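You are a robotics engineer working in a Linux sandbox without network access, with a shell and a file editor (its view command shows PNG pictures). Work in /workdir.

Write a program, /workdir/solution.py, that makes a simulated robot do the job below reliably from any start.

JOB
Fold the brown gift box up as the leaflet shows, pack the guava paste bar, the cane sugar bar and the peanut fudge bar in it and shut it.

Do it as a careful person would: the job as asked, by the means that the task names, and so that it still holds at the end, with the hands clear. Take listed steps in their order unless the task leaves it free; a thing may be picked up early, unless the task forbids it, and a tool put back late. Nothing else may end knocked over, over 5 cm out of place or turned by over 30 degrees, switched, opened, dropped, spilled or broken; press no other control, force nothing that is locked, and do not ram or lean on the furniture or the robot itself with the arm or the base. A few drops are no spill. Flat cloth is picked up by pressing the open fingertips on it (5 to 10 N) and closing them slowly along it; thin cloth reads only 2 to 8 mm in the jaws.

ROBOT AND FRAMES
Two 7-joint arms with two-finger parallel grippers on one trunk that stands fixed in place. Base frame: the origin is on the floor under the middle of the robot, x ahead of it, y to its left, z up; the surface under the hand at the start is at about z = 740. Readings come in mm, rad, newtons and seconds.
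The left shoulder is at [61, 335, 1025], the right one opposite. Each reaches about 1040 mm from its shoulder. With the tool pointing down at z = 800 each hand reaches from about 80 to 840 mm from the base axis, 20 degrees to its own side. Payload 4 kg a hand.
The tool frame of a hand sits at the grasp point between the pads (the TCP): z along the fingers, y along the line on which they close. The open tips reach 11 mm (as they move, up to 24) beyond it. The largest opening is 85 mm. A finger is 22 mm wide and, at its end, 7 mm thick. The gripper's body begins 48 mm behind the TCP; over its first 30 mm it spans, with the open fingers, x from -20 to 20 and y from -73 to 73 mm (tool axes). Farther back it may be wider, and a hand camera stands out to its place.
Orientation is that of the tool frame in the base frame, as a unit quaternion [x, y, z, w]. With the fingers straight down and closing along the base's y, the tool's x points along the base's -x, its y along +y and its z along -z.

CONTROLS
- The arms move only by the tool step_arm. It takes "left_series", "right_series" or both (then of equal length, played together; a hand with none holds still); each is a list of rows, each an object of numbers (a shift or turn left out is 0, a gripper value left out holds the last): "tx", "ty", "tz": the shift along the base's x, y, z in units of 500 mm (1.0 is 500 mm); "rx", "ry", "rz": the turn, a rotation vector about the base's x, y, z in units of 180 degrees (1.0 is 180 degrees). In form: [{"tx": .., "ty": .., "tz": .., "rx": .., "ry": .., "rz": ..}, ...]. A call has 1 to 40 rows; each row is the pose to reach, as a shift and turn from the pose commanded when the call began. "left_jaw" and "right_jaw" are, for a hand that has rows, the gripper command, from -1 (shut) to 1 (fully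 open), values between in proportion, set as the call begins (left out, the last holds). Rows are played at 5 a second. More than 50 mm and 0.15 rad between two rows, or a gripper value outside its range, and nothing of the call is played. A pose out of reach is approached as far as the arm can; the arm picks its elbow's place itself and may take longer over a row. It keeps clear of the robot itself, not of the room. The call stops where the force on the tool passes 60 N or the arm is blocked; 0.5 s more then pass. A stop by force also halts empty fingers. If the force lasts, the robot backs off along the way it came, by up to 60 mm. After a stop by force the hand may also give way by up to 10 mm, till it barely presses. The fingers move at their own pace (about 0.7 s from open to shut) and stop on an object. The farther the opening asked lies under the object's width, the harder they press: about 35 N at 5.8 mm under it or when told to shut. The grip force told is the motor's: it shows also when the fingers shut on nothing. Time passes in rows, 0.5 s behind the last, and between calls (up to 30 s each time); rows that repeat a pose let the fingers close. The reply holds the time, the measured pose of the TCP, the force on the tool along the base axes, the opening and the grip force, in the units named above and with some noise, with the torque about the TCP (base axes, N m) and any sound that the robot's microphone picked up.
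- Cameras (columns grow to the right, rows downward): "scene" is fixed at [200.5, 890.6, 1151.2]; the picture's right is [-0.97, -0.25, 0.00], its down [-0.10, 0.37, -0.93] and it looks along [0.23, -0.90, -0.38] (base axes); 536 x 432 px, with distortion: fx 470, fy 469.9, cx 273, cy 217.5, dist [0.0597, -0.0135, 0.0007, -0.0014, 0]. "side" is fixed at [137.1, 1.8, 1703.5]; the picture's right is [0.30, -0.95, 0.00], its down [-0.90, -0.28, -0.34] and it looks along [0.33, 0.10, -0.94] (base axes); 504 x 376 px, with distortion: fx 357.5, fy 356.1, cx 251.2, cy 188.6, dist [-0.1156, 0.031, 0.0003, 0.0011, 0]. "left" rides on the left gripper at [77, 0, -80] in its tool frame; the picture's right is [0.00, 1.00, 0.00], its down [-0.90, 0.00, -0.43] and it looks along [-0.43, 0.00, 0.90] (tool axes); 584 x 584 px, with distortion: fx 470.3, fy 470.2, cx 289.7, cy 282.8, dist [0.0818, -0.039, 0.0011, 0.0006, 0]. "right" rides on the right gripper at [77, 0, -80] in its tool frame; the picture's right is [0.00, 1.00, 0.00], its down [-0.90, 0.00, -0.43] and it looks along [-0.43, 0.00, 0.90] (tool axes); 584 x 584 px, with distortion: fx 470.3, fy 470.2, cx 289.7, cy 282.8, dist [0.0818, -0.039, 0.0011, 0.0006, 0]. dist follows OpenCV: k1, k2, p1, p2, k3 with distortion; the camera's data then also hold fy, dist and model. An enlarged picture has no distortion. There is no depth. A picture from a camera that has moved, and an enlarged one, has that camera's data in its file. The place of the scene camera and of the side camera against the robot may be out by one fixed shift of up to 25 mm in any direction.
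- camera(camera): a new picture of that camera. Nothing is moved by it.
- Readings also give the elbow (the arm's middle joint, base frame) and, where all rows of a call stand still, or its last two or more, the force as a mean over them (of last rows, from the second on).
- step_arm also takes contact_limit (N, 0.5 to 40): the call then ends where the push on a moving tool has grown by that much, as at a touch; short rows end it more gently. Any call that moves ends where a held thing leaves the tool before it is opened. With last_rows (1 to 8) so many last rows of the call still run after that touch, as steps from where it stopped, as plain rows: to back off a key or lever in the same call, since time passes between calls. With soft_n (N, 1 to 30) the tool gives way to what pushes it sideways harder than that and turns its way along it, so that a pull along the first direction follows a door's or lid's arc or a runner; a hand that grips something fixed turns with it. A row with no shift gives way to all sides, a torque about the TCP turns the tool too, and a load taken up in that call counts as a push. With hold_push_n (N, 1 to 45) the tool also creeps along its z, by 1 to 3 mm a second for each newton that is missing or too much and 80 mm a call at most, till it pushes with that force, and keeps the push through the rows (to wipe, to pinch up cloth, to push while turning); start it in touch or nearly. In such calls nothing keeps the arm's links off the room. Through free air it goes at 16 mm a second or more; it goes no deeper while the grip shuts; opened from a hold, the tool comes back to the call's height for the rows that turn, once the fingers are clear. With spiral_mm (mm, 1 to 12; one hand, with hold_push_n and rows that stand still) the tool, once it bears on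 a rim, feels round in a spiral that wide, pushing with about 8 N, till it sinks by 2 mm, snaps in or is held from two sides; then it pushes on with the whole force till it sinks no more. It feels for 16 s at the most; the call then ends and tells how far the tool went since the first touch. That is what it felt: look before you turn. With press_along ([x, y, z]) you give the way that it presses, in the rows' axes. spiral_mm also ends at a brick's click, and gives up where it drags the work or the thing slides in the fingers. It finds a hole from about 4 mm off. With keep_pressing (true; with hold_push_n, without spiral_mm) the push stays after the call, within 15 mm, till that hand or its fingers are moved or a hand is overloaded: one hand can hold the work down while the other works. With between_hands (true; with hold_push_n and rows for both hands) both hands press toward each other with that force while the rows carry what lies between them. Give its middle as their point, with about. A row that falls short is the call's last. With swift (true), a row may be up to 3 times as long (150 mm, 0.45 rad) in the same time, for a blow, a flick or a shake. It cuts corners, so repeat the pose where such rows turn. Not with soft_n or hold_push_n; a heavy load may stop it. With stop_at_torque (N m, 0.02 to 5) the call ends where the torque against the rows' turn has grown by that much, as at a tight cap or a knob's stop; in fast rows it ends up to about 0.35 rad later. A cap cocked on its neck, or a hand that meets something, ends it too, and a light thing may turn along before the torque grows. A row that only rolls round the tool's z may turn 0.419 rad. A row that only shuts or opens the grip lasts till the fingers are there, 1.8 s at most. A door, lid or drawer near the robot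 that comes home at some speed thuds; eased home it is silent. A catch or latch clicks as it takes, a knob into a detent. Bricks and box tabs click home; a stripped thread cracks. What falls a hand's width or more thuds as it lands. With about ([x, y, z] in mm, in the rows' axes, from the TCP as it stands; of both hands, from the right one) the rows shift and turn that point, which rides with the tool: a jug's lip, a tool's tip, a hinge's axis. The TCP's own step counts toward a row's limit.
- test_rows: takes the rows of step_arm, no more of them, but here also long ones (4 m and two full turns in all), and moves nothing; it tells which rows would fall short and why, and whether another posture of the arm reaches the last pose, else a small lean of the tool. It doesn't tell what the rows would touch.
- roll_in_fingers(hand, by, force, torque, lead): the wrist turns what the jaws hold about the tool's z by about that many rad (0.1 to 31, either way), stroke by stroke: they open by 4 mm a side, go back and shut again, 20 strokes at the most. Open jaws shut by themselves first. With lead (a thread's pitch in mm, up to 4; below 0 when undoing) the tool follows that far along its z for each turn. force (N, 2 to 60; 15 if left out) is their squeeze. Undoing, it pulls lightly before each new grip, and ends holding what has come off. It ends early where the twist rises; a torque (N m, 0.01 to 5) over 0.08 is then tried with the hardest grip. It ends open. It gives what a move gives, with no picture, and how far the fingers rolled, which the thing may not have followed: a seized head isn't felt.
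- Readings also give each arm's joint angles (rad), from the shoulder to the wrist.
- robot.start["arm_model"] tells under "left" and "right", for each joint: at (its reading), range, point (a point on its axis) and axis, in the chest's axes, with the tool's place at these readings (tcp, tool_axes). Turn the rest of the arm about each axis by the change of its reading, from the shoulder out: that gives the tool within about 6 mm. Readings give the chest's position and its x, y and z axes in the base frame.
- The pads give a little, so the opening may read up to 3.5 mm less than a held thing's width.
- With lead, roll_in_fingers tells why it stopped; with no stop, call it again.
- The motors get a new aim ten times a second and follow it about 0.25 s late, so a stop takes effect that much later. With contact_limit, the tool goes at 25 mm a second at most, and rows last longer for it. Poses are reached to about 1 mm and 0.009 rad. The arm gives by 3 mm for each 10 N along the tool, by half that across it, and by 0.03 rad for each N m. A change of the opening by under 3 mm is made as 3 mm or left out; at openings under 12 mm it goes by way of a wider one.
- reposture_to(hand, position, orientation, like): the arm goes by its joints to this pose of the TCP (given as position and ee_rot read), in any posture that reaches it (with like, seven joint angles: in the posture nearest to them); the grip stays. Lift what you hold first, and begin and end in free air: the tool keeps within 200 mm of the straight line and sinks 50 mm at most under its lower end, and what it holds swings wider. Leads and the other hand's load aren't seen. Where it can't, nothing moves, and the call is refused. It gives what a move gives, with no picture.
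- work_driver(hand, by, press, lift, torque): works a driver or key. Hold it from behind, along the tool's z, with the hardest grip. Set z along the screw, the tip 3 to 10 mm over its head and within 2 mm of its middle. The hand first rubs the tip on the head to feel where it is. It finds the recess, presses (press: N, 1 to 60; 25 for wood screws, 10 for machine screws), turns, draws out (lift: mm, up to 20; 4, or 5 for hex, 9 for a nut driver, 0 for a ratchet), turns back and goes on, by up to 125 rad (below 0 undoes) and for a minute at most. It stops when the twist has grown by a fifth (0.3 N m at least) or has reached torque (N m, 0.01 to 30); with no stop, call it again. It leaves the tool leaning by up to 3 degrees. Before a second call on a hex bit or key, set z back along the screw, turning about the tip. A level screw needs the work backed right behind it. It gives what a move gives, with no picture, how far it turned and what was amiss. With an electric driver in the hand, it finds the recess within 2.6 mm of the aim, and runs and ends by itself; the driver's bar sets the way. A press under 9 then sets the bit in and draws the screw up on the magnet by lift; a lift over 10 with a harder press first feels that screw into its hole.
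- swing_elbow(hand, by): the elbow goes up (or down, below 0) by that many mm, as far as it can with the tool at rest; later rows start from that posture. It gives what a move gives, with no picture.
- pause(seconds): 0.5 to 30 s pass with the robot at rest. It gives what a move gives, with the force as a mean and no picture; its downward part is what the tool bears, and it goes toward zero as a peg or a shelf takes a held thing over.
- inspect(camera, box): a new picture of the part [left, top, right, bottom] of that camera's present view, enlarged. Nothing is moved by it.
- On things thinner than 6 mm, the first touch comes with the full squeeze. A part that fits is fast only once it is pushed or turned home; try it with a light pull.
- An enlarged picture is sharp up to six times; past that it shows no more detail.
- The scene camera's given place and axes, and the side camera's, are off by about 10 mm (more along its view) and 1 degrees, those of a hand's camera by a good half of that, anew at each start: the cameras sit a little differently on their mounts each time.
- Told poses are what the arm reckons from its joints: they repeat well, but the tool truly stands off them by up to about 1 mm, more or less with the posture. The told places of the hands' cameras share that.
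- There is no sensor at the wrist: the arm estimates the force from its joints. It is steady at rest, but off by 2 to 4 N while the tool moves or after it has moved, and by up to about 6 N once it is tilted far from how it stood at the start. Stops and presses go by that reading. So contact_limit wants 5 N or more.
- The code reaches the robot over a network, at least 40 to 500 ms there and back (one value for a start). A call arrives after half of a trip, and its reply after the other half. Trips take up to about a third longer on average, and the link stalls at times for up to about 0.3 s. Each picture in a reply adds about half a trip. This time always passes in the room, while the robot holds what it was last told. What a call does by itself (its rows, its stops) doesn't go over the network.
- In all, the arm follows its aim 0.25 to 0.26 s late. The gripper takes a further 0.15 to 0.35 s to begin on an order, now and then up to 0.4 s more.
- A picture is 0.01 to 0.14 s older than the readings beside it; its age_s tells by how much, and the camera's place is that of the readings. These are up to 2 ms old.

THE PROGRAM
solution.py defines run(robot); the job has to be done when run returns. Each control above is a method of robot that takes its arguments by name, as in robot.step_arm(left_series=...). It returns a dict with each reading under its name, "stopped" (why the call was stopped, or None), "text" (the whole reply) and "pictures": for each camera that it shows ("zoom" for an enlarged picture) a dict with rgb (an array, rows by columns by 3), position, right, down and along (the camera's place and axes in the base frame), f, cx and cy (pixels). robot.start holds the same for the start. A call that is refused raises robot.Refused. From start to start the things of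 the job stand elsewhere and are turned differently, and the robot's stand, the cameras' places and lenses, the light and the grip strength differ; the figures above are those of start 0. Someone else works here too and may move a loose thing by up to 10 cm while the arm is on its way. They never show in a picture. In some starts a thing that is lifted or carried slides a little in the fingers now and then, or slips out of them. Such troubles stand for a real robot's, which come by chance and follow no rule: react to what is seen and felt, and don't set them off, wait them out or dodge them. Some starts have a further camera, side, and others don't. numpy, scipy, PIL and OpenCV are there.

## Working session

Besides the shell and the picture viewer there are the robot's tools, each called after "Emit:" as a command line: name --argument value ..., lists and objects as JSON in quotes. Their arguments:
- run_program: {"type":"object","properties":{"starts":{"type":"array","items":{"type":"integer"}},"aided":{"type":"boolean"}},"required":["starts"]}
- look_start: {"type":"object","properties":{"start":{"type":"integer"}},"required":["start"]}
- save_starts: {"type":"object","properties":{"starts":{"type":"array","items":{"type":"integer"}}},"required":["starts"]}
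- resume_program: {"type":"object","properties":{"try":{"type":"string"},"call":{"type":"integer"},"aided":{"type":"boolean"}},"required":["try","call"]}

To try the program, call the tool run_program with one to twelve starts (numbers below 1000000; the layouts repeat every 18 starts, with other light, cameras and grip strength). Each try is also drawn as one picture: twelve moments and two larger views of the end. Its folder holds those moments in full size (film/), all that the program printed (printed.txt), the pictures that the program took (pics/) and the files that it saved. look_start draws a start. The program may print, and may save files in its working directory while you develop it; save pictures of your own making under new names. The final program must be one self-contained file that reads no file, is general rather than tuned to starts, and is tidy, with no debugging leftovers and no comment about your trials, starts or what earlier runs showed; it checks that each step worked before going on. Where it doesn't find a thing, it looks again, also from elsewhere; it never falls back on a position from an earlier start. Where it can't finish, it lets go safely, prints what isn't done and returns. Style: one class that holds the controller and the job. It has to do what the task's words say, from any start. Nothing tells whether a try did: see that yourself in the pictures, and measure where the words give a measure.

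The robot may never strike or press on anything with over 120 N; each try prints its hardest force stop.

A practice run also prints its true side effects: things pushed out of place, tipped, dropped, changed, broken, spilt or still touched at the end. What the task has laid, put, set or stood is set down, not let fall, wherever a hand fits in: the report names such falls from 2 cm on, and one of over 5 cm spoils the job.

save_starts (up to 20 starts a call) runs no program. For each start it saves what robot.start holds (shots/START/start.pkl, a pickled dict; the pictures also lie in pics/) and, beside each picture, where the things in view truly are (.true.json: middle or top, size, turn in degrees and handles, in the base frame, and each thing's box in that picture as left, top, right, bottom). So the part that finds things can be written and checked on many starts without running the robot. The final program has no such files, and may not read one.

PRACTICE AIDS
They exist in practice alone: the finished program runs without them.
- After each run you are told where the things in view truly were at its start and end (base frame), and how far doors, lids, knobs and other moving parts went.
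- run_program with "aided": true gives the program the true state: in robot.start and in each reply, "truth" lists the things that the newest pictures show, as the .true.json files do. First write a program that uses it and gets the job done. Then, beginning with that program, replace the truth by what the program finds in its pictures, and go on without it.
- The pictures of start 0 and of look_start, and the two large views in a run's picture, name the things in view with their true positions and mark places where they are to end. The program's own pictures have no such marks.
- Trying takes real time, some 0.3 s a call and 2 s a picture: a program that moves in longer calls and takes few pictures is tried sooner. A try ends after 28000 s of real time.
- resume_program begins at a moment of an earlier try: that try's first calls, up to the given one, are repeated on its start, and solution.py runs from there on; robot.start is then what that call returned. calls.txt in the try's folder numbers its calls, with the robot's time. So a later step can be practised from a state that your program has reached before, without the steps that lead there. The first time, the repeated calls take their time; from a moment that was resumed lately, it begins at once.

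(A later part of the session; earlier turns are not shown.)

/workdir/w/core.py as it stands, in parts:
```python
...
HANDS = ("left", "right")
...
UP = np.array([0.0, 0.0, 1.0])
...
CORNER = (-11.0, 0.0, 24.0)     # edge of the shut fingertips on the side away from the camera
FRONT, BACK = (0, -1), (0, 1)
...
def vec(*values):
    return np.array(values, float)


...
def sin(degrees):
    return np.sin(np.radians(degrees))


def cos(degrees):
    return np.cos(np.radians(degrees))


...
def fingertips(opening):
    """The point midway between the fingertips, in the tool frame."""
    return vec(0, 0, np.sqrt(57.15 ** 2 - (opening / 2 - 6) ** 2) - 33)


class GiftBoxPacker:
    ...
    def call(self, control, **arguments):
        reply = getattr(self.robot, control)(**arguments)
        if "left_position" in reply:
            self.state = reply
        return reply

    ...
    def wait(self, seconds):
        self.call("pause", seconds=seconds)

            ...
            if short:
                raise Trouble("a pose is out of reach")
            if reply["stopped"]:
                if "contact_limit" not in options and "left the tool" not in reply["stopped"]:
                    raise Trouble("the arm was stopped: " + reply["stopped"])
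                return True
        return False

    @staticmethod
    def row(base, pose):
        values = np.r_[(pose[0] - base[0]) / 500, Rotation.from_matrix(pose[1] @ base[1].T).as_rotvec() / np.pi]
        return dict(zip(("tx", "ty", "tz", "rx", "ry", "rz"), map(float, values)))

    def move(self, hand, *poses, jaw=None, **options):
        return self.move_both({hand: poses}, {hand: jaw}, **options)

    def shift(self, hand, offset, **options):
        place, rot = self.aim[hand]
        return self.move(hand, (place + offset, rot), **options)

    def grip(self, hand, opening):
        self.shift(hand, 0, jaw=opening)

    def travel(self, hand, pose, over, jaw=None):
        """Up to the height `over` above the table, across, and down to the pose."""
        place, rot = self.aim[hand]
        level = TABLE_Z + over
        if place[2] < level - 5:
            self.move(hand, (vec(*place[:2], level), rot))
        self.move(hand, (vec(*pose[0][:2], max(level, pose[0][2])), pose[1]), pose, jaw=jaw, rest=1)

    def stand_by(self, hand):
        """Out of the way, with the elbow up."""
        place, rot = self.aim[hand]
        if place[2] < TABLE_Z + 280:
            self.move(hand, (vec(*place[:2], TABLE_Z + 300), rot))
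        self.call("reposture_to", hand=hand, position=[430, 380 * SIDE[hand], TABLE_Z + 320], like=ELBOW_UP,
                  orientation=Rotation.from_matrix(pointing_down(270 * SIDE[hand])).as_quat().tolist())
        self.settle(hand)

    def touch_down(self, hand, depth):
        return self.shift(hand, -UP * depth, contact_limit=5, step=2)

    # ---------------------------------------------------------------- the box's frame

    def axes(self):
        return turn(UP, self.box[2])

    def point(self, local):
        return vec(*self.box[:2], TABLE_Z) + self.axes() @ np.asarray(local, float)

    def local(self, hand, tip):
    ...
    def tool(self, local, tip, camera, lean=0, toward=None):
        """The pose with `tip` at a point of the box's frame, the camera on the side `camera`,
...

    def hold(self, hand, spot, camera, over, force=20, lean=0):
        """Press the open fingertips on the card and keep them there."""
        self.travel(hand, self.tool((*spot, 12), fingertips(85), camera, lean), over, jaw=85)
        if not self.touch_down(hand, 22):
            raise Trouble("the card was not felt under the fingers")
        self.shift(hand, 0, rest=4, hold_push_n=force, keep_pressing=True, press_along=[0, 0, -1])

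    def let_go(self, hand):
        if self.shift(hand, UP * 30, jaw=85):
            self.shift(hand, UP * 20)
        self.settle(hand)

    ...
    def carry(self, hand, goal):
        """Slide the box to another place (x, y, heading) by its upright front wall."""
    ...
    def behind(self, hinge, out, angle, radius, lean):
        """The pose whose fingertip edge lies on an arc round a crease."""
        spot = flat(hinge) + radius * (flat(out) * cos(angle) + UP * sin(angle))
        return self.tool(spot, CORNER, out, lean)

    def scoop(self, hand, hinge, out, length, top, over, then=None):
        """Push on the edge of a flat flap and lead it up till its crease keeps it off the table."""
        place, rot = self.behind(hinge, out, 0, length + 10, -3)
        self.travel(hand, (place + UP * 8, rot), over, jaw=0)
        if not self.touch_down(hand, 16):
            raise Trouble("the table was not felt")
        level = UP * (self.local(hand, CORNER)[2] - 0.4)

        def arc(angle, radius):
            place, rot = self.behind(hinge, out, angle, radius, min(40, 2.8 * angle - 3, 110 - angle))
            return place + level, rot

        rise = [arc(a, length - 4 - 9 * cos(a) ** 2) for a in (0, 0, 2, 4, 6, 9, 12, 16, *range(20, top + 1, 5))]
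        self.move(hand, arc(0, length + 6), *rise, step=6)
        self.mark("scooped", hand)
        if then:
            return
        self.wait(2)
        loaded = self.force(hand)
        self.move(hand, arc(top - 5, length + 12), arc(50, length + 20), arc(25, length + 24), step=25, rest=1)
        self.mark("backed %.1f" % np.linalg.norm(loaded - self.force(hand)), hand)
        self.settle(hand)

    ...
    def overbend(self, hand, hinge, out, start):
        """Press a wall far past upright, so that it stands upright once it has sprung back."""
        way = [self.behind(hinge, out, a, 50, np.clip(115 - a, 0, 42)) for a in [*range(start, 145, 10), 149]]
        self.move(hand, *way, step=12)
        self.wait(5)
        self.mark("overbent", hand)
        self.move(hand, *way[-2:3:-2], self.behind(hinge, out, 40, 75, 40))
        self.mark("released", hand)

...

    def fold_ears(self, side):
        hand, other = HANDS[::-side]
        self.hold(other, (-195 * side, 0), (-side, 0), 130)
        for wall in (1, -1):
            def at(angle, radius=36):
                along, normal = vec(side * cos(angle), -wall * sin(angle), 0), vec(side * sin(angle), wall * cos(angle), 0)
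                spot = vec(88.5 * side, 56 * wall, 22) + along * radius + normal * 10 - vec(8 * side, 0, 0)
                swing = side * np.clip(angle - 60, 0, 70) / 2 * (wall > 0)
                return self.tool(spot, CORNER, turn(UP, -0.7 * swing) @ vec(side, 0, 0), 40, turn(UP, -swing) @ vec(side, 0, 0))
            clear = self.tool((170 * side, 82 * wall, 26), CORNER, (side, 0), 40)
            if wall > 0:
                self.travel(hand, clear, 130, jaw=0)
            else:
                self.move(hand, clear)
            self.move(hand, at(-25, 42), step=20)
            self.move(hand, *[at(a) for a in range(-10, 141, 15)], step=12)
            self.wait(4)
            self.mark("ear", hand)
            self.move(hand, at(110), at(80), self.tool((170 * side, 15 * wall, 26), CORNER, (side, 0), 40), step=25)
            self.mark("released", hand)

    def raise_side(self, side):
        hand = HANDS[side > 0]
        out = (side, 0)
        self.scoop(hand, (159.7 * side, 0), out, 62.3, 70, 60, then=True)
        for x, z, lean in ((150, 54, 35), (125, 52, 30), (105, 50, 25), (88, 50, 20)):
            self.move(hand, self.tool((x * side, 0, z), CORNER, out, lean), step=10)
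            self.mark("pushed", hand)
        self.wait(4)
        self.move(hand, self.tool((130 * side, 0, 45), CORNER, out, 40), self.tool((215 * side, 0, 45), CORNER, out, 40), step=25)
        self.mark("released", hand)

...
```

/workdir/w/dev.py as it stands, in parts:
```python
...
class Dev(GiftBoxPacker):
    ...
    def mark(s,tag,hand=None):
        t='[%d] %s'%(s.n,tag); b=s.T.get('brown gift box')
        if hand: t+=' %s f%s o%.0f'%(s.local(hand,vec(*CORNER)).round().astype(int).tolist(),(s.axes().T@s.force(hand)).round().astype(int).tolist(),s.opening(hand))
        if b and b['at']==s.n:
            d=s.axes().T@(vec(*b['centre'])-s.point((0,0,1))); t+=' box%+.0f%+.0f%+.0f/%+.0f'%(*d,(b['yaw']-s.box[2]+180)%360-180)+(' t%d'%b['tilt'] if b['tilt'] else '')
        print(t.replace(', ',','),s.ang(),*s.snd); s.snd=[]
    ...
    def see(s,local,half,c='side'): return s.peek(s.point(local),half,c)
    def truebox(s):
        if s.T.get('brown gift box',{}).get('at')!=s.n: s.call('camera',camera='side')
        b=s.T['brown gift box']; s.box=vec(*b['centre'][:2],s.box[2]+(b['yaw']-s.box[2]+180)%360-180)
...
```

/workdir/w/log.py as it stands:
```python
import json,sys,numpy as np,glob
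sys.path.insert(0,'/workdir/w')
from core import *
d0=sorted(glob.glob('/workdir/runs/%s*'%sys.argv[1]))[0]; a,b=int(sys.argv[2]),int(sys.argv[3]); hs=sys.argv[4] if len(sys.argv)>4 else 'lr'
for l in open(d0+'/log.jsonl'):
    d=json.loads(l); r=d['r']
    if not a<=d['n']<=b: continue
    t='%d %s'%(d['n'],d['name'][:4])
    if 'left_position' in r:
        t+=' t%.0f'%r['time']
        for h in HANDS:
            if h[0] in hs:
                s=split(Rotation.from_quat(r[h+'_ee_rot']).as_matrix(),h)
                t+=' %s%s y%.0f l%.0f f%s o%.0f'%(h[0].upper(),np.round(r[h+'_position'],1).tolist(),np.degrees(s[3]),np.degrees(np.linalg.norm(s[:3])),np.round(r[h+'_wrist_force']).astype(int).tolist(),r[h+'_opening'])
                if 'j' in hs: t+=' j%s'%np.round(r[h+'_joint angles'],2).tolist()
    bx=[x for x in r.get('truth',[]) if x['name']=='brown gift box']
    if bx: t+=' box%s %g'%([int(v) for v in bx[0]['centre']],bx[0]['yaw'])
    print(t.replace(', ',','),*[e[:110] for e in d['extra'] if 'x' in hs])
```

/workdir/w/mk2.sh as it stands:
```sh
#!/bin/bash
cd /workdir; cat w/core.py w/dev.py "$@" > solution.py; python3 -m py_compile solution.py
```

Emit:
resume_program --try "021_start12" --call 117 --aided true

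```text
start 12: the program ran to its end; ended at 375 s after 38 calls; force stops 0; side effects: sweets box is still touched; sweets box left side is still touched; picture: runs/023_start12/film.png
truly, at the start (base frame, mm): brown gift box middle [348.0, 34.0, 741.0], turned -86.0 degrees; guava paste bar middle [618.0, 421.0, 748.0], turned 15.0 degrees; brown gift box inside top [352.0, 35.0, 742.0], turned -86.0 degrees; cane sugar bar middle [454.0, 324.0, 748.0], turned 163.0 degrees; peanut fudge bar middle [565.0, -152.0, 748.0], turned 93.0 degrees; brown gift box right back ear middle [443.0, -72.0, 741.0], turned to 0.0 degrees (shut 90.0, open 0.0); brown gift box back wall middle [436.0, 41.0, 741.0], turned to -0.0 degrees (shut 90.0, open 0.0); brown gift box right lid wing middle [532.0, -58.0, 741.0], turned to 0.0 degrees (shut 90.0, open 0.0); brown gift box lid middle [523.0, 48.0, 741.0], turned to -0.0 degrees (shut 90.0, open 0.0); brown gift box right outer wall middle [358.0, -88.0, 741.0], turned to -0.0 degrees (shut 90.0, open 0.0); brown gift box right wall top middle [360.0, -123.0, 741.0], turned to 0.0 degrees (shut 90.0, open 0.0); brown gift box right inner wall middle [363.0, -156.0, 741.0], turned to 0.0 degrees (shut 90.0, open 0.0); brown gift box tuck flap middle [606.0, 54.0, 741.0], turned to -0.0 degrees (shut 90.0, open 0.0); brown gift box left back ear middle [426.0, 154.0, 741.0], turned to 0.0 degrees (shut 90.0, open 0.0); brown gift box left lid wing middle [515.0, 154.0, 741.0], turned to 0.0 degrees (shut 90.0, open 0.0); brown gift box right front ear middle [271.0, -85.0, 741.0], turned to -0.0 degrees (shut 90.0, open 0.0)
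truly, at the end (base frame, mm): brown gift box middle [484.0, 9.0, 741.0], turned -89.0 degrees; guava paste bar middle [618.0, 421.0, 748.0], turned 15.0 degrees; brown gift box inside top [488.0, 9.0, 742.0], turned -89.0 degrees; cane sugar bar middle [541.0, 489.0, 748.0], turned 90.0 degrees; peanut fudge bar middle [620.0, -470.0, 748.0], turned -90.0 degrees; brown gift box left outer wall middle [483.0, 132.0, 741.0], turned to -0.0 degrees (shut 90.0, open 0.0); brown gift box left front ear middle [416.0, 122.0, 769.0], turned to -1.3 degrees (shut 90.0, open 0.0); brown gift box left wall top middle [483.0, 166.0, 741.0], turned to 0.3 degrees (shut 90.0, open 0.0); brown gift box left back ear middle [556.0, 123.0, 766.0], turned to -0.6 degrees (shut 90.0, open 0.0); brown gift box front wall middle [417.0, 8.0, 770.0], turned to 68.6 degrees (shut 90.0, open 0.0); brown gift box back wall middle [558.0, 10.0, 768.0], turned to 56.5 degrees (shut 90.0, open 0.0); brown gift box left inner wall middle [482.0, 200.0, 741.0], turned to 0.1 degrees (shut 90.0, open 0.0); brown gift box left lid wing middle [605.0, 117.0, 841.0], turned to 0.1 degrees (shut 90.0, open 0.0); brown gift box right front ear middle [441.0, -80.0, 778.0], turned to 89.0 degrees (shut 90.0, open 0.0); brown gift box lid middle [606.0, 11.0, 840.0], turned to 0.4 degrees (shut 90.0, open 0.0); brown gift box right back ear middle [538.0, -80.0, 780.0], turned to 86.9 degrees (shut 90.0, open 0.0)
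truly, parts that move: brown gift box right back ear turns from 90 (shut) to 0 (open) degrees: 0 at the start, 0 to 156.3 on the way, 86.9 at the end; brown gift box back wall turns from 90 (shut) to 0 (open) degrees: -0 at the start, -0 to 79.3 on the way, 56.5 at the end; brown gift box right lid wing turns from 90 (shut) to 0 (open) degrees: 0 at the start, 0 to 0.1 on the way, 0.1 at the end; brown gift box lid turns from 90 (shut) to 0 (open) degrees: -0 at the start, -0 to 0.5 on the way, 0.4 at the end; brown gift box right outer wall turns from 90 (shut) to 0 (open) degrees: -0 at the start, -0 to 138.4 on the way, 70.9 at the end; brown gift box right wall top turns from 90 (shut) to 0 (open) degrees: 0 at the start, -1.1 to 20.5 on the way, 11.4 at the end; brown gift box right inner wall turns from 90 (shut) to 0 (open) degrees: 0 at the start, -6.1 to 10.3 on the way, 2.2 at the end; brown gift box tuck flap turns from 90 (shut) to 0 (open) degrees: -0 at the start, -2.5 to -0 on the way, -2.5 at the end
[481.   0. -90.]
[10] scooped [179,0,54] f[1,-1,-2] o0 box-4+1+0/+0 bw=79 fw=83 rbe=76 riw=8 row=25 rwt=9
[11] pushed [158,1,57] f[14,-3,8] o0 box-5+2+0/+0 bw=79 fw=83 rbe=76 rfe=80 riw=10 row=31 rwt=14
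[12] pushed [125,0,51] f[-1,0,-1] o0 box-10+3+0/+1 bw=78 fw=82 rbe=77 rfe=80 riw=3 row=49 rwt=14
[13] pushed [105,0,50] f[-1,1,0] o0 box-10+3+0/+1 bw=74 fw=80 rbe=81 rfe=83 row=64 rwt=11
[14] pushed [88,0,49] f[0,-1,-2] o0 box-10+3+0/+1 bw=73 fw=79 rbe=87 rfe=88 row=82 rwt=11
[16] released [215,0,44] f[-2,0,1] o0 box-10+3+0/+1 bw=73 fw=79 row=42 rwt=10
[18] comb [154,5,31] f[0,-1,-1] o42 box-10+3+0/+1 bw=73 fw=79 rbe=76 rfe=80 riw=2 row=49 rwt=12
[19] comb [129,5,36] f[-1,0,0] o42 box-10+3+0/+1 bw=73 fw=78 rbe=80 rfe=83 row=64 rwt=12
[20] comb [111,6,40] f[1,-1,1] o42 box-10+3+0/+1 bw=72 fw=78 rbe=86 rfe=87 row=80 rwt=11
[21] comb [111,5,60] f[-2,0,-1] o42 box-10+3+0/+1 bw=72 fw=78 rbe=86 rfe=87 row=80 rwt=11
[22] comb [95,6,60] f[2,-2,0] o42 box-10+3+0/+1 bw=72 fw=78 rbe=92 rfe=91 riw=2 row=91 rwt=14
[23] comb [77,5,61] f[2,1,1] o42 box-10+3+0/+1 bw=73 fw=74 rbe=121 rfe=124 riw=6 row=100 rwt=20
[24] comb [74,5,49] f[1,2,2] o42 box-9+3+0/+1 bw=63 fw=67 rbe=138 rfe=143 riw=2 row=116 rwt=14
[25] comb [72,6,39] f[1,0,2] o42 box-9+3+0/+1 bw=57 fw=59 rbe=155 rfe=157 row=129 rwt=11
[26] comb [72,6,30] f[2,-1,5] o43 box-9+3+0/+1 bw=47 fw=49 rbe=156 rfe=158 riw=-6 row=138
[27] squeeze [77,5,29] f[-1,-1,1] o32 box-9+3+0/+1 bw=45 fw=48 rbe=148 rfe=151 riw=-2 row=133 rwt=5
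[28] squeeze [83,5,29] f[-1,-1,-1] o21 box-9+3+0/+1 bw=45 fw=51 rbe=133 rfe=138 row=123 rwt=6
[29] squeeze [86,5,30] f[-2,-1,-1] o14 box-9+3+0/+1 bw=46 fw=56 rbe=122 rfe=128 row=113 rwt=7
[30] squeeze [90,5,30] f[-2,0,-2] o6 box-9+3+0/+1 bw=47 fw=60 rbe=116 rfe=122 riw=3 row=108 rwt=12
[32] rolled box-9+3+0/+1 bw=47 fw=60 rbe=116 rfe=122 riw=3 row=108 rwt=12
[38] free box-9+3+0/+1 bw=56 fw=69 rbe=87 rfe=89 row=71
```

```bash
cd /workdir
python3 - <<'E'
s=open('w/core.py').read()
a=s.index('    def raise_side(')
s=s[:a]+'''    @staticmethod
    def curled(side, outer, inner, along=40):
        """A point on the outside of the inner wall, for given bends of the outer wall and of the two creases above it."""
        x, z = 91.0, 1.0
        for length, angle in ((63.7, outer), (5, outer + inner / 2), (along, outer + inner), (1, outer + inner - 90)):
            x, z = x + length * cos(angle), z + length * sin(angle)
        return vec(side * x, 0, z)

    def raise_side(self, side):
        hand = HANDS[side > 0]
        out = (side, 0)
        self.scoop(hand, (159.7 * side, 0), out, 62.3, 40, 60, then=True)
        way = [self.tool(self.curled(side, *bends), CORNER, out, lean)
               for *bends, lean in ((22, 20, 42, 40), (35, 30, 40), (50, 45, 40), (65, 60, 35), (78, 72, 25))]
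        for pose in way:
            self.move(hand, pose, step=10)
            self.mark("pushed", hand)
        self.wait(4)
        self.move(hand, *way[-2:0:-1], self.tool((225 * side, 0, 55), CORNER, out, 40), step=25)
        self.mark("released", hand)

    def roll_side(self, side):
        hand = HANDS[side > 0]
        out = (side, 0)

        def comb(spot, lean, opening, finger):
            tip = fingertips(opening) + vec(0, finger * side * opening / 2, 0)
            return self.tool(spot + vec(0, -4, 0), tip, FRONT, lean, out)
        self.move(hand, comb(vec(250 * side, 0, 90), 30, 52, 1), comb(vec(205 * side, 0, 56), 47, 52, 1), jaw=52)
        for bends in ((28, 25), (40, 35), (50, 45), (65, 60), (78, 72), (86, 85)):
            self.move(hand, comb(self.curled(side, *bends), 47, 52, 1), step=10)
            self.mark("comb", hand)
        for z, lean, opening in ((38, 45, 52), (36, 30, 52), (34, 15, 46), (30, 0, 42), (30, 0, 32), (30, 0, 22), (30, 0, 14), (30, 0, 6)):
            self.move(hand, comb(vec(92.5 * side, 0, z), lean, opening, -1), jaw=opening, step=10, swing=0.08, rest=2)
            self.mark("squeeze", hand)
'''
open('w/core.py','w').write(s)
E
cat > w/f3.py <<'E'
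def run(robot):
    s=Dev(robot)
    try:
        s.box=vec(0,0,-90); s.let_go('left'); s.truebox(); s.hold('left',(-80,-4),FRONT,130,force=25); s.truebox(); print(s.box); s.see((140,0,30),70)
        s.raise_side(1); s.truebox()
        s.roll_side(1); s.see((90,0,30),100); s.mark('rolled')
        s.grip('right',42); s.shift('right',UP*80); s.stand_by('right'); s.see((90,0,30),100); s.mark('free')
    except Trouble as e: print('TROUBLE',s.n,e)
E
w/mk2.sh w/f3.py
```

```text
(no output)
```

Emit:
resume_program --try "021_start12" --call 117 --aided true

```text
start 12: the program ran to its end; ended at 377 s after 40 calls; force stops 0; side effects: sweets box is still touched; sweets box left side is still touched; picture: runs/024_start12/film.png
truly, at the start (base frame, mm): brown gift box middle [348.0, 34.0, 741.0], turned -86.0 degrees; guava paste bar middle [618.0, 421.0, 748.0], turned 15.0 degrees; brown gift box inside top [352.0, 35.0, 742.0], turned -86.0 degrees; cane sugar bar middle [454.0, 324.0, 748.0], turned 163.0 degrees; peanut fudge bar middle [565.0, -152.0, 748.0], turned 93.0 degrees; brown gift box right back ear middle [443.0, -72.0, 741.0], turned to 0.0 degrees (shut 90.0, open 0.0); brown gift box back wall middle [436.0, 41.0, 741.0], turned to -0.0 degrees (shut 90.0, open 0.0); brown gift box right lid wing middle [532.0, -58.0, 741.0], turned to 0.0 degrees (shut 90.0, open 0.0); brown gift box lid middle [523.0, 48.0, 741.0], turned to -0.0 degrees (shut 90.0, open 0.0); brown gift box right outer wall middle [358.0, -88.0, 741.0], turned to -0.0 degrees (shut 90.0, open 0.0); brown gift box right wall top middle [360.0, -123.0, 741.0], turned to 0.0 degrees (shut 90.0, open 0.0); brown gift box right inner wall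 middle [363.0, -156.0, 741.0], turned to 0.0 degrees (shut 90.0, open 0.0); brown gift box tuck flap middle [606.0, 54.0, 741.0], turned to -0.0 degrees (shut 90.0, open 0.0); brown gift box left back ear middle [426.0, 154.0, 741.0], turned to 0.0 degrees (shut 90.0, open 0.0); brown gift box left lid wing middle [515.0, 154.0, 741.0], turned to 0.0 degrees (shut 90.0, open 0.0); brown gift box right front ear middle [271.0, -85.0, 741.0], turned to -0.0 degrees (shut 90.0, open 0.0)
truly, at the end (base frame, mm): brown gift box middle [482.0, 2.0, 741.0], turned -90.0 degrees; guava paste bar middle [618.0, 421.0, 748.0], turned 15.0 degrees; brown gift box inside top [486.0, 2.0, 742.0], turned -90.0 degrees; cane sugar bar middle [541.0, 489.0, 748.0], turned 90.0 degrees; peanut fudge bar middle [620.0, -470.0, 748.0], turned -90.0 degrees; brown gift box left outer wall middle [482.0, 125.0, 741.0], turned to -0.0 degrees (shut 90.0, open 0.0); brown gift box left front ear middle [415.0, 115.0, 769.0], turned to -1.3 degrees (shut 90.0, open 0.0); brown gift box left back ear middle [549.0, 115.0, 769.0], turned to -0.6 degrees (shut 90.0, open 0.0); brown gift box left wall top middle [482.0, 159.0, 741.0], turned to 0.3 degrees (shut 90.0, open 0.0); brown gift box front wall middle [416.0, 2.0, 771.0], turned to 70.7 degrees (shut 90.0, open 0.0); brown gift box back wall middle [549.0, 2.0, 771.0], turned to 70.0 degrees (shut 90.0, open 0.0); brown gift box left inner wall middle [482.0, 193.0, 741.0], turned to 0.1 degrees (shut 90.0, open 0.0); brown gift box left lid wing middle [579.0, 108.0, 854.0], turned to 0.1 degrees (shut 90.0, open 0.0); brown gift box lid middle [578.0, 2.0, 853.0], turned to 0.5 degrees (shut 90.0, open 0.0); brown gift box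 right front ear middle [439.0, -91.0, 778.0], turned to 79.5 degrees (shut 90.0, open 0.0); brown gift box right back ear middle [526.0, -93.0, 778.0], turned to 76.2 degrees (shut 90.0, open 0.0)
truly, parts that move: brown gift box right back ear turns from 90 (shut) to 0 (open) degrees: 0 at the start, 0 to 124.4 on the way, 76.2 at the end; brown gift box back wall turns from 90 (shut) to 0 (open) degrees: -0 at the start, -0 to 79.3 on the way, 70 at the end; brown gift box right lid wing turns from 90 (shut) to 0 (open) degrees: 0 at the start, 0 to 0.1 on the way, 0.1 at the end; brown gift box lid turns from 90 (shut) to 0 (open) degrees: -0 at the start, -0 to 0.5 on the way, 0.5 at the end; brown gift box right outer wall turns from 90 (shut) to 0 (open) degrees: -0 at the start, -0 to 100.8 on the way, 89.3 at the end; brown gift box right wall top turns from 90 (shut) to 0 (open) degrees: 0 at the start, 0 to 49 on the way, 23.4 at the end; brown gift box right inner wall turns from 90 (shut) to 0 (open) degrees: 0 at the start, 0 to 109.6 on the way, 64.4 at the end; brown gift box tuck flap turns from 90 (shut) to 0 (open) degrees: -0 at the start, -2.5 to -0 on the way, -2.5 at the end
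[481.   0. -90.]
[10] scooped [200,1,34] f[0,1,-1] o0 box-5+1+0/+0 bw=79 fw=83 riw=7 row=13 rwt=8
[11] pushed [186,1,55] f[-1,0,-2] o0 box-5+1+0/+0 bw=79 fw=83 rbe=76 riw=9 row=23 rwt=9
[12] pushed [165,1,77] f[0,0,-2] o0 box-5+1+0/+0 bw=79 fw=83 rbe=76 riw=8 row=38 rwt=8
[13] pushed [131,1,95] f[0,-1,-1] o0 box-5+1+0/+0 bw=76 fw=81 rfe=83 riw=6 row=60 rwt=7
[14] pushed [96,0,98] f[1,1,-1] o0 box-5+1+0/+0 fw=80 rbe=87 rfe=88 riw=5 row=82 rwt=5
[15] pushed [69,1,89] f[1,-1,0] o0 box-5+1+0/+0 fw=80 rbe=105 rfe=113 riw=12 row=94 rwt=14
[17] released [225,0,55] f[-2,0,0] o0 box-5+1+0/+0 bw=74 fw=79 row=50 rwt=3
[19] comb [192,8,44] f[-1,-1,-1] o52 box+1-0+0/+0 bw=74 fw=79 rfe=80 row=50 rwt=3
[20] comb [169,7,63] f[-1,1,-2] o52 box+1-0+0/+0 bw=74 fw=79 rbe=78 rfe=81 row=57 rwt=3
[21] comb [146,8,73] f[0,0,-2] o52 box+1-0+0/+0 bw=73 fw=78 rbe=82 rfe=84 row=70 rwt=3
[22] comb [111,7,75] f[0,0,0] o52 box+1-0+0/+0 fw=78 rbe=89 rfe=89 riw=2 row=88 rwt=4
[23] comb [84,8,67] f[2,0,1] o52 box+1-0+0/+0 fw=79 rbe=111 rfe=121 riw=13 row=96 rwt=18
[24] comb [69,8,55] f[1,1,2] o52 box+1-0+0/+0 bw=73 fw=75 rbe=124 rfe=127 riw=13 row=101 rwt=43
[25] squeeze [72,8,54] f[-1,-1,2] o52 box+1-0+0/+0 bw=72 fw=73 rbe=117 rfe=118 riw=13 row=98 rwt=49
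[26] squeeze [69,8,47] f[1,-1,2] o52 box+1-0+0/+0 bw=73 fw=74 rbe=124 rfe=125 riw=42 row=101 rwt=44
[27] squeeze [68,8,44] f[0,0,10] o49 box+1-0+0/+0 bw=71 fw=72 rbe=112 rfe=113 riw=87 row=98 rwt=23
[28] squeeze [71,8,37] f[0,-2,17] o50 box+1-0+0/+0 bw=69 fw=70 rbe=89 rfe=89 riw=108 row=90 rwt=18
[29] squeeze [71,8,37] f[-6,0,13] o49 box+1-0+0/+0 bw=69 fw=70 rbe=89 rfe=89 riw=109 row=90 rwt=19
[30] squeeze [74,8,39] f[-12,1,13] o47 box+2-0+0/+0 bw=70 fw=70 rbe=89 rfe=89 riw=109 row=90 rwt=19
[31] squeeze [77,8,43] f[-13,1,18] o41 box+3-0+0/+0 bw=70 fw=70 rbe=89 rfe=89 riw=109 row=90 rwt=20
[32] squeeze [81,8,48] f[-1,-1,0] o28 box+3-0+0/+0 bw=70 fw=71 rbe=89 rfe=90 riw=109 row=90 rwt=20
[34] rolled box+3-0+0/+0 bw=70 fw=71 rbe=89 rfe=90 riw=110 row=90 rwt=19
[40] free box+3-0+0/+0 bw=70 fw=71 rbe=76 rfe=80
```

```bash
cd /workdir
python3 - <<'E'
s=open('w/core.py').read()
s=s.replace('''        self.wait(5)
        self.mark("overbent", hand)''','''        self.wait(20)
        self.mark("overbent", hand)''')
a=s.index('    def fold_ears(')
b=s.index('    @staticmethod\n    def curled')
s=s[:a]+'''    def fold_ears(self, side):
        hand, out = HANDS[side > 0], (side, 0)

        def finger(x, y, lean=40, toward=out, z=20):
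            return self.tool((x * side, y, z), fingertips(0), out, lean, toward)

        def on_ear(wall, angle):
            x = 88.5 + 38 * cos(angle) + 11
            y = 56 - 38 * sin(angle) + 12 * np.clip(3 * cos(angle), -1, 1)
            late = np.clip((angle - 70) / 70, 0, 1)
            if wall > 0:
                return finger(x, y, 40 - 15 * late, (side * (1 - 0.7 * late), -late))
            return finger(x, -y, 40 - 30 * late)

        self.travel(hand, finger(175, 85), 130, jaw=0)
        for wall in (1, -1):
            self.move(hand, finger(175, 85 * wall), on_ear(wall, -22), step=25)
            self.move(hand, *[on_ear(wall, a) for a in range(-10, 161, 10)], step=12)
            self.wait(8)
            self.mark("ear", hand)
            self.move(hand, *[on_ear(wall, a) for a in (140, 120, 100, 80)], finger(175, 20 * wall), step=20)
            self.mark("released", hand)
        for wall in (-1, 1):
            self.move(hand, finger(150, 95 * wall), finger(84, 90 * wall), step=25)
            self.move(hand, finger(84, 67 * wall), step=8)
            self.mark("wall", hand)
            self.move(hand, finger(84, 90 * wall), finger(150, 95 * wall), step=25)
            self.mark("released", hand)

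'''+s[b:]
a=s.index('    def raise_side(')
s=s[:a]+'''    def raise_side(self, side):
        hand = HANDS[side > 0]
        out = (side, 0)
        self.scoop(hand, (159.7 * side, 0), out, 62.3, 40, 60, then=True)
        way = [self.tool(self.curled(side, outer, 15, 42), CORNER, out, 40) for outer in range(24, 73, 12)]
        self.move(hand, *way, step=12)
        self.mark("pushed", hand)
        self.wait(3)
        self.move(hand, *way[-2::-1], self.tool((235 * side, 0, 55), CORNER, out, 40), step=25)
        self.mark("released", hand)

    def roll_side(self, side):
        hand = HANDS[side > 0]
        out = (side, 0)

        def comb(spot, lean, opening, finger):
            tip = fingertips(opening) + vec(0, finger * side * (opening / 2 + 2 + 2 * finger), 0)
            return self.tool(spot + vec(0, -4, 0), tip, FRONT, lean, out)
        self.move(hand, comb(vec(260 * side, 0, 100), 30, 62, 1), comb(vec(215 * side, 0, 62), 50, 62, 1), jaw=62)
        self.move(hand, *[comb(self.curled(side, outer, 12, 48), 50, 62, 1) for outer in range(28, 80, 10)], step=12)
        for bends in ((86, 15), (90, 30), (90, 50)):
            self.move(hand, comb(self.curled(side, *bends, 48), 50, 62, 1), step=10)
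            self.mark("comb", hand)
        for z, lean, opening in ((42, 42, 62), (38, 31, 58), (34, 20, 52), (30, 6, 40), (30, 0, 30), (30, 0, 20), (30, 0, 12), (30, 0, 4)):
            self.move(hand, comb(vec(92.5 * side, 0, z), lean, opening, -1), jaw=opening, step=10, swing=0.08, rest=2)
            self.mark("squeeze", hand)
'''
open('w/core.py','w').write(s)
E
cat > w/f3.py <<'E'
def run(robot):
    s=Dev(robot)
    try:
        s.box=vec(413,80,-177); s.see((0,50,30),70)
        s.overbend("right", (-25, 56), BACK, 25); s.let_go('left')
        s.stand_by('left'); s.stand_by('right'); s.call('camera',camera='side'); s.truebox()
        s.carry('left',vec(480,0,-90)); s.hold('left',(-80,-4),FRONT,130,force=25); s.truebox(); print(s.box); s.see((140,0,30),70)
        s.fold_ears(1); s.truebox()
        s.raise_side(1); s.truebox()
        s.roll_side(1); s.see((90,0,30),100); s.mark('rolled')
        s.grip('right',42); s.shift('right',UP*80); s.stand_by('right'); s.see((90,0,30),100); s.mark('free')
    except Trouble as e: print('TROUBLE',s.n,e)
E
w/mk2.sh w/f3.py; grep -n "^7[6-9] \|^8[0-2] " runs/021_start12/calls.txt
```

```text
76:76 202.6 s step_arm
77:77 204.2 s step_arm
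78:78 208.3 s step_arm
79:79 210.5 s step_arm
80:80 214.8 s step_arm
81:81 220.4 s pause
82:82 222.8 s step_arm
```

Emit:
resume_program --try "021_start12" --call 79 --aided true

```text
start 12: the program ran to its end; ended at 389 s after 67 calls; force stops 0; side effects: sweets box is still touched; sweets box left side is still touched; picture: runs/025_start12/film.png
truly, at the start (base frame, mm): brown gift box middle [348.0, 34.0, 741.0], turned -86.0 degrees; guava paste bar middle [618.0, 421.0, 748.0], turned 15.0 degrees; brown gift box inside top [352.0, 35.0, 742.0], turned -86.0 degrees; cane sugar bar middle [454.0, 324.0, 748.0], turned 163.0 degrees; peanut fudge bar middle [565.0, -152.0, 748.0], turned 93.0 degrees; brown gift box right back ear middle [443.0, -72.0, 741.0], turned to 0.0 degrees (shut 90.0, open 0.0); brown gift box back wall middle [436.0, 41.0, 741.0], turned to -0.0 degrees (shut 90.0, open 0.0); brown gift box right lid wing middle [532.0, -58.0, 741.0], turned to 0.0 degrees (shut 90.0, open 0.0); brown gift box lid middle [523.0, 48.0, 741.0], turned to -0.0 degrees (shut 90.0, open 0.0); brown gift box right outer wall middle [358.0, -88.0, 741.0], turned to -0.0 degrees (shut 90.0, open 0.0); brown gift box right wall top middle [360.0, -123.0, 741.0], turned to 0.0 degrees (shut 90.0, open 0.0); brown gift box right inner wall middle [363.0, -156.0, 741.0], turned to 0.0 degrees (shut 90.0, open 0.0); brown gift box tuck flap middle [606.0, 54.0, 741.0], turned to -0.0 degrees (shut 90.0, open 0.0); brown gift box left back ear middle [426.0, 154.0, 741.0], turned to 0.0 degrees (shut 90.0, open 0.0); brown gift box left lid wing middle [515.0, 154.0, 741.0], turned to 0.0 degrees (shut 90.0, open 0.0);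 brown gift box right front ear middle [271.0, -85.0, 741.0], turned to -0.0 degrees (shut 90.0, open 0.0)
truly, at the end (base frame, mm): brown gift box middle [486.0, 5.0, 741.0], turned -88.0 degrees; guava paste bar middle [618.0, 421.0, 748.0], turned 15.0 degrees; brown gift box inside top [490.0, 5.0, 742.0], turned -88.0 degrees; cane sugar bar middle [541.0, 489.0, 748.0], turned 90.0 degrees; peanut fudge bar middle [620.0, -470.0, 748.0], turned -90.0 degrees; brown gift box left outer wall middle [481.0, 128.0, 741.0], turned to -0.0 degrees (shut 90.0, open 0.0); brown gift box left front ear middle [423.0, 116.0, 771.0], turned to -1.3 degrees (shut 90.0, open 0.0); brown gift box left back ear middle [541.0, 121.0, 771.0], turned to -0.7 degrees (shut 90.0, open 0.0); brown gift box left wall top middle [480.0, 162.0, 741.0], turned to 0.3 degrees (shut 90.0, open 0.0); brown gift box front wall middle [427.0, 3.0, 773.0], turned to 85.6 degrees (shut 90.0, open 0.0); brown gift box back wall middle [546.0, 8.0, 773.0], turned to 82.6 degrees (shut 90.0, open 0.0); brown gift box left inner wall middle [478.0, 196.0, 741.0], turned to -0.0 degrees (shut 90.0, open 0.0); brown gift box left lid wing middle [552.0, 114.0, 860.0], turned to 0.1 degrees (shut 90.0, open 0.0); brown gift box lid middle [556.0, 8.0, 859.0], turned to 1.1 degrees (shut 90.0, open 0.0); brown gift box right front ear middle [456.0, -86.0, 773.0], turned to 87.4 degrees (shut 90.0, open 0.0); brown gift box right back ear middle [525.0, -83.0, 774.0], turned to 86.1 degrees (shut 90.0, open 0.0)
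truly, parts that move: brown gift box right back ear turns from 90 (shut) to 0 (open) degrees: 0 at the start, -11.5 to 146.9 on the way, 86.1 at the end; brown gift box back wall turns from 90 (shut) to 0 (open) degrees: -0 at the start, -0 to 146.1 on the way, 82.6 at the end; brown gift box right lid wing turns from 90 (shut) to 0 (open) degrees: 0 at the start, 0 to 48.5 on the way, 22.6 at the end; brown gift box lid turns from 90 (shut) to 0 (open) degrees: -0 at the start, -0 to 5.6 on the way, 1.1 at the end; brown gift box right outer wall turns from 90 (shut) to 0 (open) degrees: -0 at the start, -0 to 0.6 on the way, 0 at the end; brown gift box right wall top turns from 90 (shut) to 0 (open) degrees: 0 at the start, -0.7 to 12 on the way, -0.7 at the end; brown gift box right inner wall turns from 90 (shut) to 0 (open) degrees: 0 at the start, -0.1 to 21 on the way, 17.6 at the end; brown gift box tuck flap turns from 90 (shut) to 0 (open) degrees: -0 at the start, -28.3 to 82.3 on the way, -2.5 at the end
[4] overbent [-25,13,28] f[1,3,5] o0 box-1-4+0/-1 bw=146 fw=86 lbe=-12 rbe=-12
[5] released [-25,114,49] f[-1,-1,0] o0 box-1-4+0/-1 bw=86 tf=-2
[15] pinched [-19,-57,31] f[2,-1,0] o2 box+0+0+0/+0 bw=84 fw=90
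[480.  -1. -90.]
[28] ear [52,31,21] f[0,0,-1] o0 box+0+0+0/+0 bw=79 fw=79 rbe=146 rfe=-2
[29] released [166,19,28] f[-3,0,-1] o0 box+0+0+0/+0 bw=79 fw=79 rbe=86
[32] ear [53,-31,22] f[0,2,0] o0 box+0+0+0/+0 bw=79 fw=76 rbe=86 rfe=148
[33] released [166,-20,26] f[-2,0,0] o0 box+0+0+0/+0 bw=79 fw=76 rfe=87
[35] wall [76,-68,27] f[-1,-4,-1] o0 box+0+0+0/+0 bw=79 fw=92 rbe=86 rfe=87
[36] released [140,-95,27] f[-2,0,-1] o0 box+0+0+0/+0 bw=79 fw=86 rfe=87
[38] wall [78,74,29] f[2,7,1] o0 box-4+4+0/+2 bw=83 fw=86 rbe=86 rfe=87 rlw=48
[39] released [140,95,27] f[-3,-1,0] o0 box-4+5+0/+2 bw=84 fw=86 rbe=86 rlw=23
[43] scooped [209,3,36] f[10,1,4] o0 box-3+1+0/+0 bw=84 fw=86 rbe=86 riw=21 rwt=12
[44] pushed [115,1,108] f[-1,1,-1] o0 box-3+1+0/+0 bw=84 fw=86 rbe=86 rfe=87 riw=18 rlw=23
[46] released [236,1,54] f[-3,-1,-1] o0 box-3+1+0/+0 bw=84 fw=86 riw=18
[49] comb [106,7,87] f[-1,0,1] o62 box+1-0+0/+0 bw=84 fw=86 rbe=86 rfe=87 rlw=23
[50] comb [85,8,82] f[-1,0,0] o62 box+1-0+0/+0 bw=84 fw=86 rbe=86 rfe=87 rlw=23
[51] comb [72,7,70] f[-2,1,0] o62 box+1-0+0/+0 bw=84 fw=86 rbe=86 rfe=87 rlw=23
[52] squeeze [67,7,59] f[-2,-1,0] o62 box+1-0+0/+0 bw=83 fw=86 rbe=86 rfe=87 rlw=23
[53] squeeze [66,8,49] f[-1,0,0] o58 box+1-0+0/+0 bw=83 fw=86 rbe=86 rfe=87 rlw=23
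[54] squeeze [68,7,40] f[0,0,-1] o52 box+1-0+0/+0 bw=83 fw=86 rbe=86 rfe=87 rlw=23
[55] squeeze [74,8,31] f[-2,0,0] o40 box+1-0+0/+0 bw=83 fw=86 rbe=86 rfe=87 rlw=23
[56] squeeze [78,8,30] f[0,0,-2] o30 box+1-0+0/+0 bw=83 fw=86 rbe=86 rfe=87 rlw=23
[57] squeeze [83,7,30] f[-1,1,-2] o20 box+1-0+0/+0 bw=83 fw=86 rbe=86 rfe=87 rlw=23
[58] squeeze [87,7,30] f[-3,1,-1] o12 box+1-0+0/+0 bw=83 fw=86 rbe=86 rfe=87 rlw=23
[59] squeeze [91,7,30] f[-2,0,-1] o5 box+1-0+0/+0 bw=83 fw=86 rbe=86 rfe=87 rlw=23
[61] rolled box+1-0+0/+0 bw=83 fw=86 rbe=86 rfe=87 rlw=23
[67] free box+1-0+0/+0 bw=83 fw=86 rbe=86 rfe=87
```

```bash
cd /workdir
python3 - <<'E'
s=open('w/core.py').read()
s=s.replace('''    def hold(self, hand, spot, camera, over, force=20, lean=0):
        """Press the open fingertips on the card and keep them there."""
        self.travel(hand, self.tool((*spot, 12), fingertips(85), camera, lean), over, jaw=85)''','''    def hold(self, hand, spot, camera, over, force=20, lean=0, opening=85):
        """Press the open fingertips on the card and keep them there."""
        self.travel(hand, self.tool((*spot, 12 + 11 * sin(lean)), fingertips(opening), camera, lean), over, jaw=opening)''')
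s=s.replace('''        if self.shift(hand, UP * 30, jaw=85):''','''        if self.shift(hand, UP * 30):''')
s=s.replace('''top, over, then=None):''','''top, over):''').replace('''        if then:
            return
''','')
a=s.index('        self.travel(hand, finger(175, 85), 130, jaw=0)')
b=s.index('    @staticmethod\n    def curled')
s=s[:a]+'''        self.travel(hand, finger(150, 92), 130, jaw=0)
        for wall in (1, -1):
            self.move(hand, finger(150, 92 * wall, z=75), finger(150, 92 * wall), on_ear(wall, -22), step=25)
            self.move(hand, *[on_ear(wall, a) for a in range(-10, 166, 10)], on_ear(wall, 165), step=12)
            self.wait(10)
            self.mark("ear", hand)
            self.move(hand, *[on_ear(wall, a) for a in (140, 120, 100, 80)], finger(120, 20 * wall, z=30), finger(155, 20 * wall, z=75), step=20)
            self.mark("released", hand)

    def straighten_walls(self, side):
        hand, out = HANDS[side > 0], (side, 0)

        def finger(x, y, z):
            return self.tool((x * side, y, z), fingertips(0), out, 40)

        self.move(hand, finger(220, 0, 150), finger(200, 125, 150), finger(116, 115, 130))
        self.move(hand, finger(116, 64, 130), step=10, rest=2)
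        self.mark("wall", hand)
        self.move(hand, finger(116, 100, 130), finger(200, 100, 150), finger(200, -95, 150), finger(84, -95, 20))
        self.move(hand, finger(84, -68, 20), step=8, rest=2)
        self.mark("wall", hand)
        self.move(hand, finger(84, -95, 20), finger(200, -95, 150))
        self.mark("released", hand)

'''+s[b:]
a=s.index('    def raise_side(')
b=s.index('    def roll_side(')
s=s[:a]+'''    def crease_side(self, side):
        hand, other = HANDS[::-side]
        self.hold(other, (118 * side, -4), (-side, 0), 130, lean=15, opening=40)
        self.scoop(hand, (158 * side, 0), (side, 0), 64, 90, 90)
        self.let_go(other)

    def raise_side(self, side):
        hand, out = HANDS[side > 0], (side, 0)
        way = [self.behind((91 * side, 0), out, a, 100, 40) for a in range(12, 100, 12)]
        clear = self.tool((235 * side, 0, 22), CORNER, out, 40)
        self.travel(hand, clear, 150)
        self.move(hand, *way, step=12)
        self.mark("pushed", hand)
        self.wait(3)
        self.move(hand, *way[-2:2:-1], self.tool((235 * side, 0, 75), CORNER, out, 40), step=25)
        self.mark("released", hand)

'''+s[b:]
s=s.replace('''        self.move(hand, *[comb(self.curled(side, outer, 12, 48), 50, 62, 1) for outer in range(28, 80, 10)], step=12)
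        for bends in ((86, 15), (90, 30), (90, 50)):
            self.move(hand, comb(self.curled(side, *bends, 48), 50, 62, 1), step=10)''','''        self.move(hand, *[comb(self.curled(side, outer, 45, 42), 50, 62, 1) for outer in range(18, 61, 14)], step=12)
        for bends in ((72, 48), (82, 52), (88, 58)):
            self.move(hand, comb(self.curled(side, *bends, 44), 50, 62, 1), step=10)''')
open('w/core.py','w').write(s)
E
cat > w/f3.py <<'E'
def run(robot):
    s=Dev(robot)
    try:
        s.box=vec(480,0,-90); s.truebox(); s.see((140,0,30),70)
        s.crease_side(1); s.hold('left',(-80,-4),FRONT,130,force=25); s.truebox(); print(s.box); s.see((140,0,30),70)
        s.fold_ears(1); s.truebox(); s.see((140,0,30),70)
        s.raise_side(1); s.truebox(); s.straighten_walls(1); s.see((110,0,30),40)
        s.roll_side(1); s.see((90,0,30),100); s.mark('rolled')
        s.grip('right',42); s.shift('right',UP*80); s.stand_by('right'); s.see((90,0,30),100); s.mark('free')
    except Trouble as e: print('TROUBLE',s.n,e)
E
w/mk2.sh w/f3.py; python3 w/log.py 025 15 20 l
```

```text
15 step t261 L[441.0,142.6,795.2] y182 l0 f[-2,0,0] o2 box[413,85,741] -178
16 step t266 L[423.7,30.1,795.3] y270 l0 f[-1,0,1] o2 box[480,-1,741] -90
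17 step t267 L[423.7,30.2,795.3] y270 l0 f[-1,0,0] o36 box[480,-1,741] -90
18 step t268 L[423.4,30.0,863.2] y270 l0 f[-2,-1,0] o36 box[480,-1,741] -90
19 step t269 L[423.7,30.2,869.8] y270 l0 f[-2,0,1] o36 box[480,-1,741] -90
20 step t277 L[475.8,79.8,762.2] y-0 l0 f[1,-1,1] o85 box[480,-1,741] -90
```

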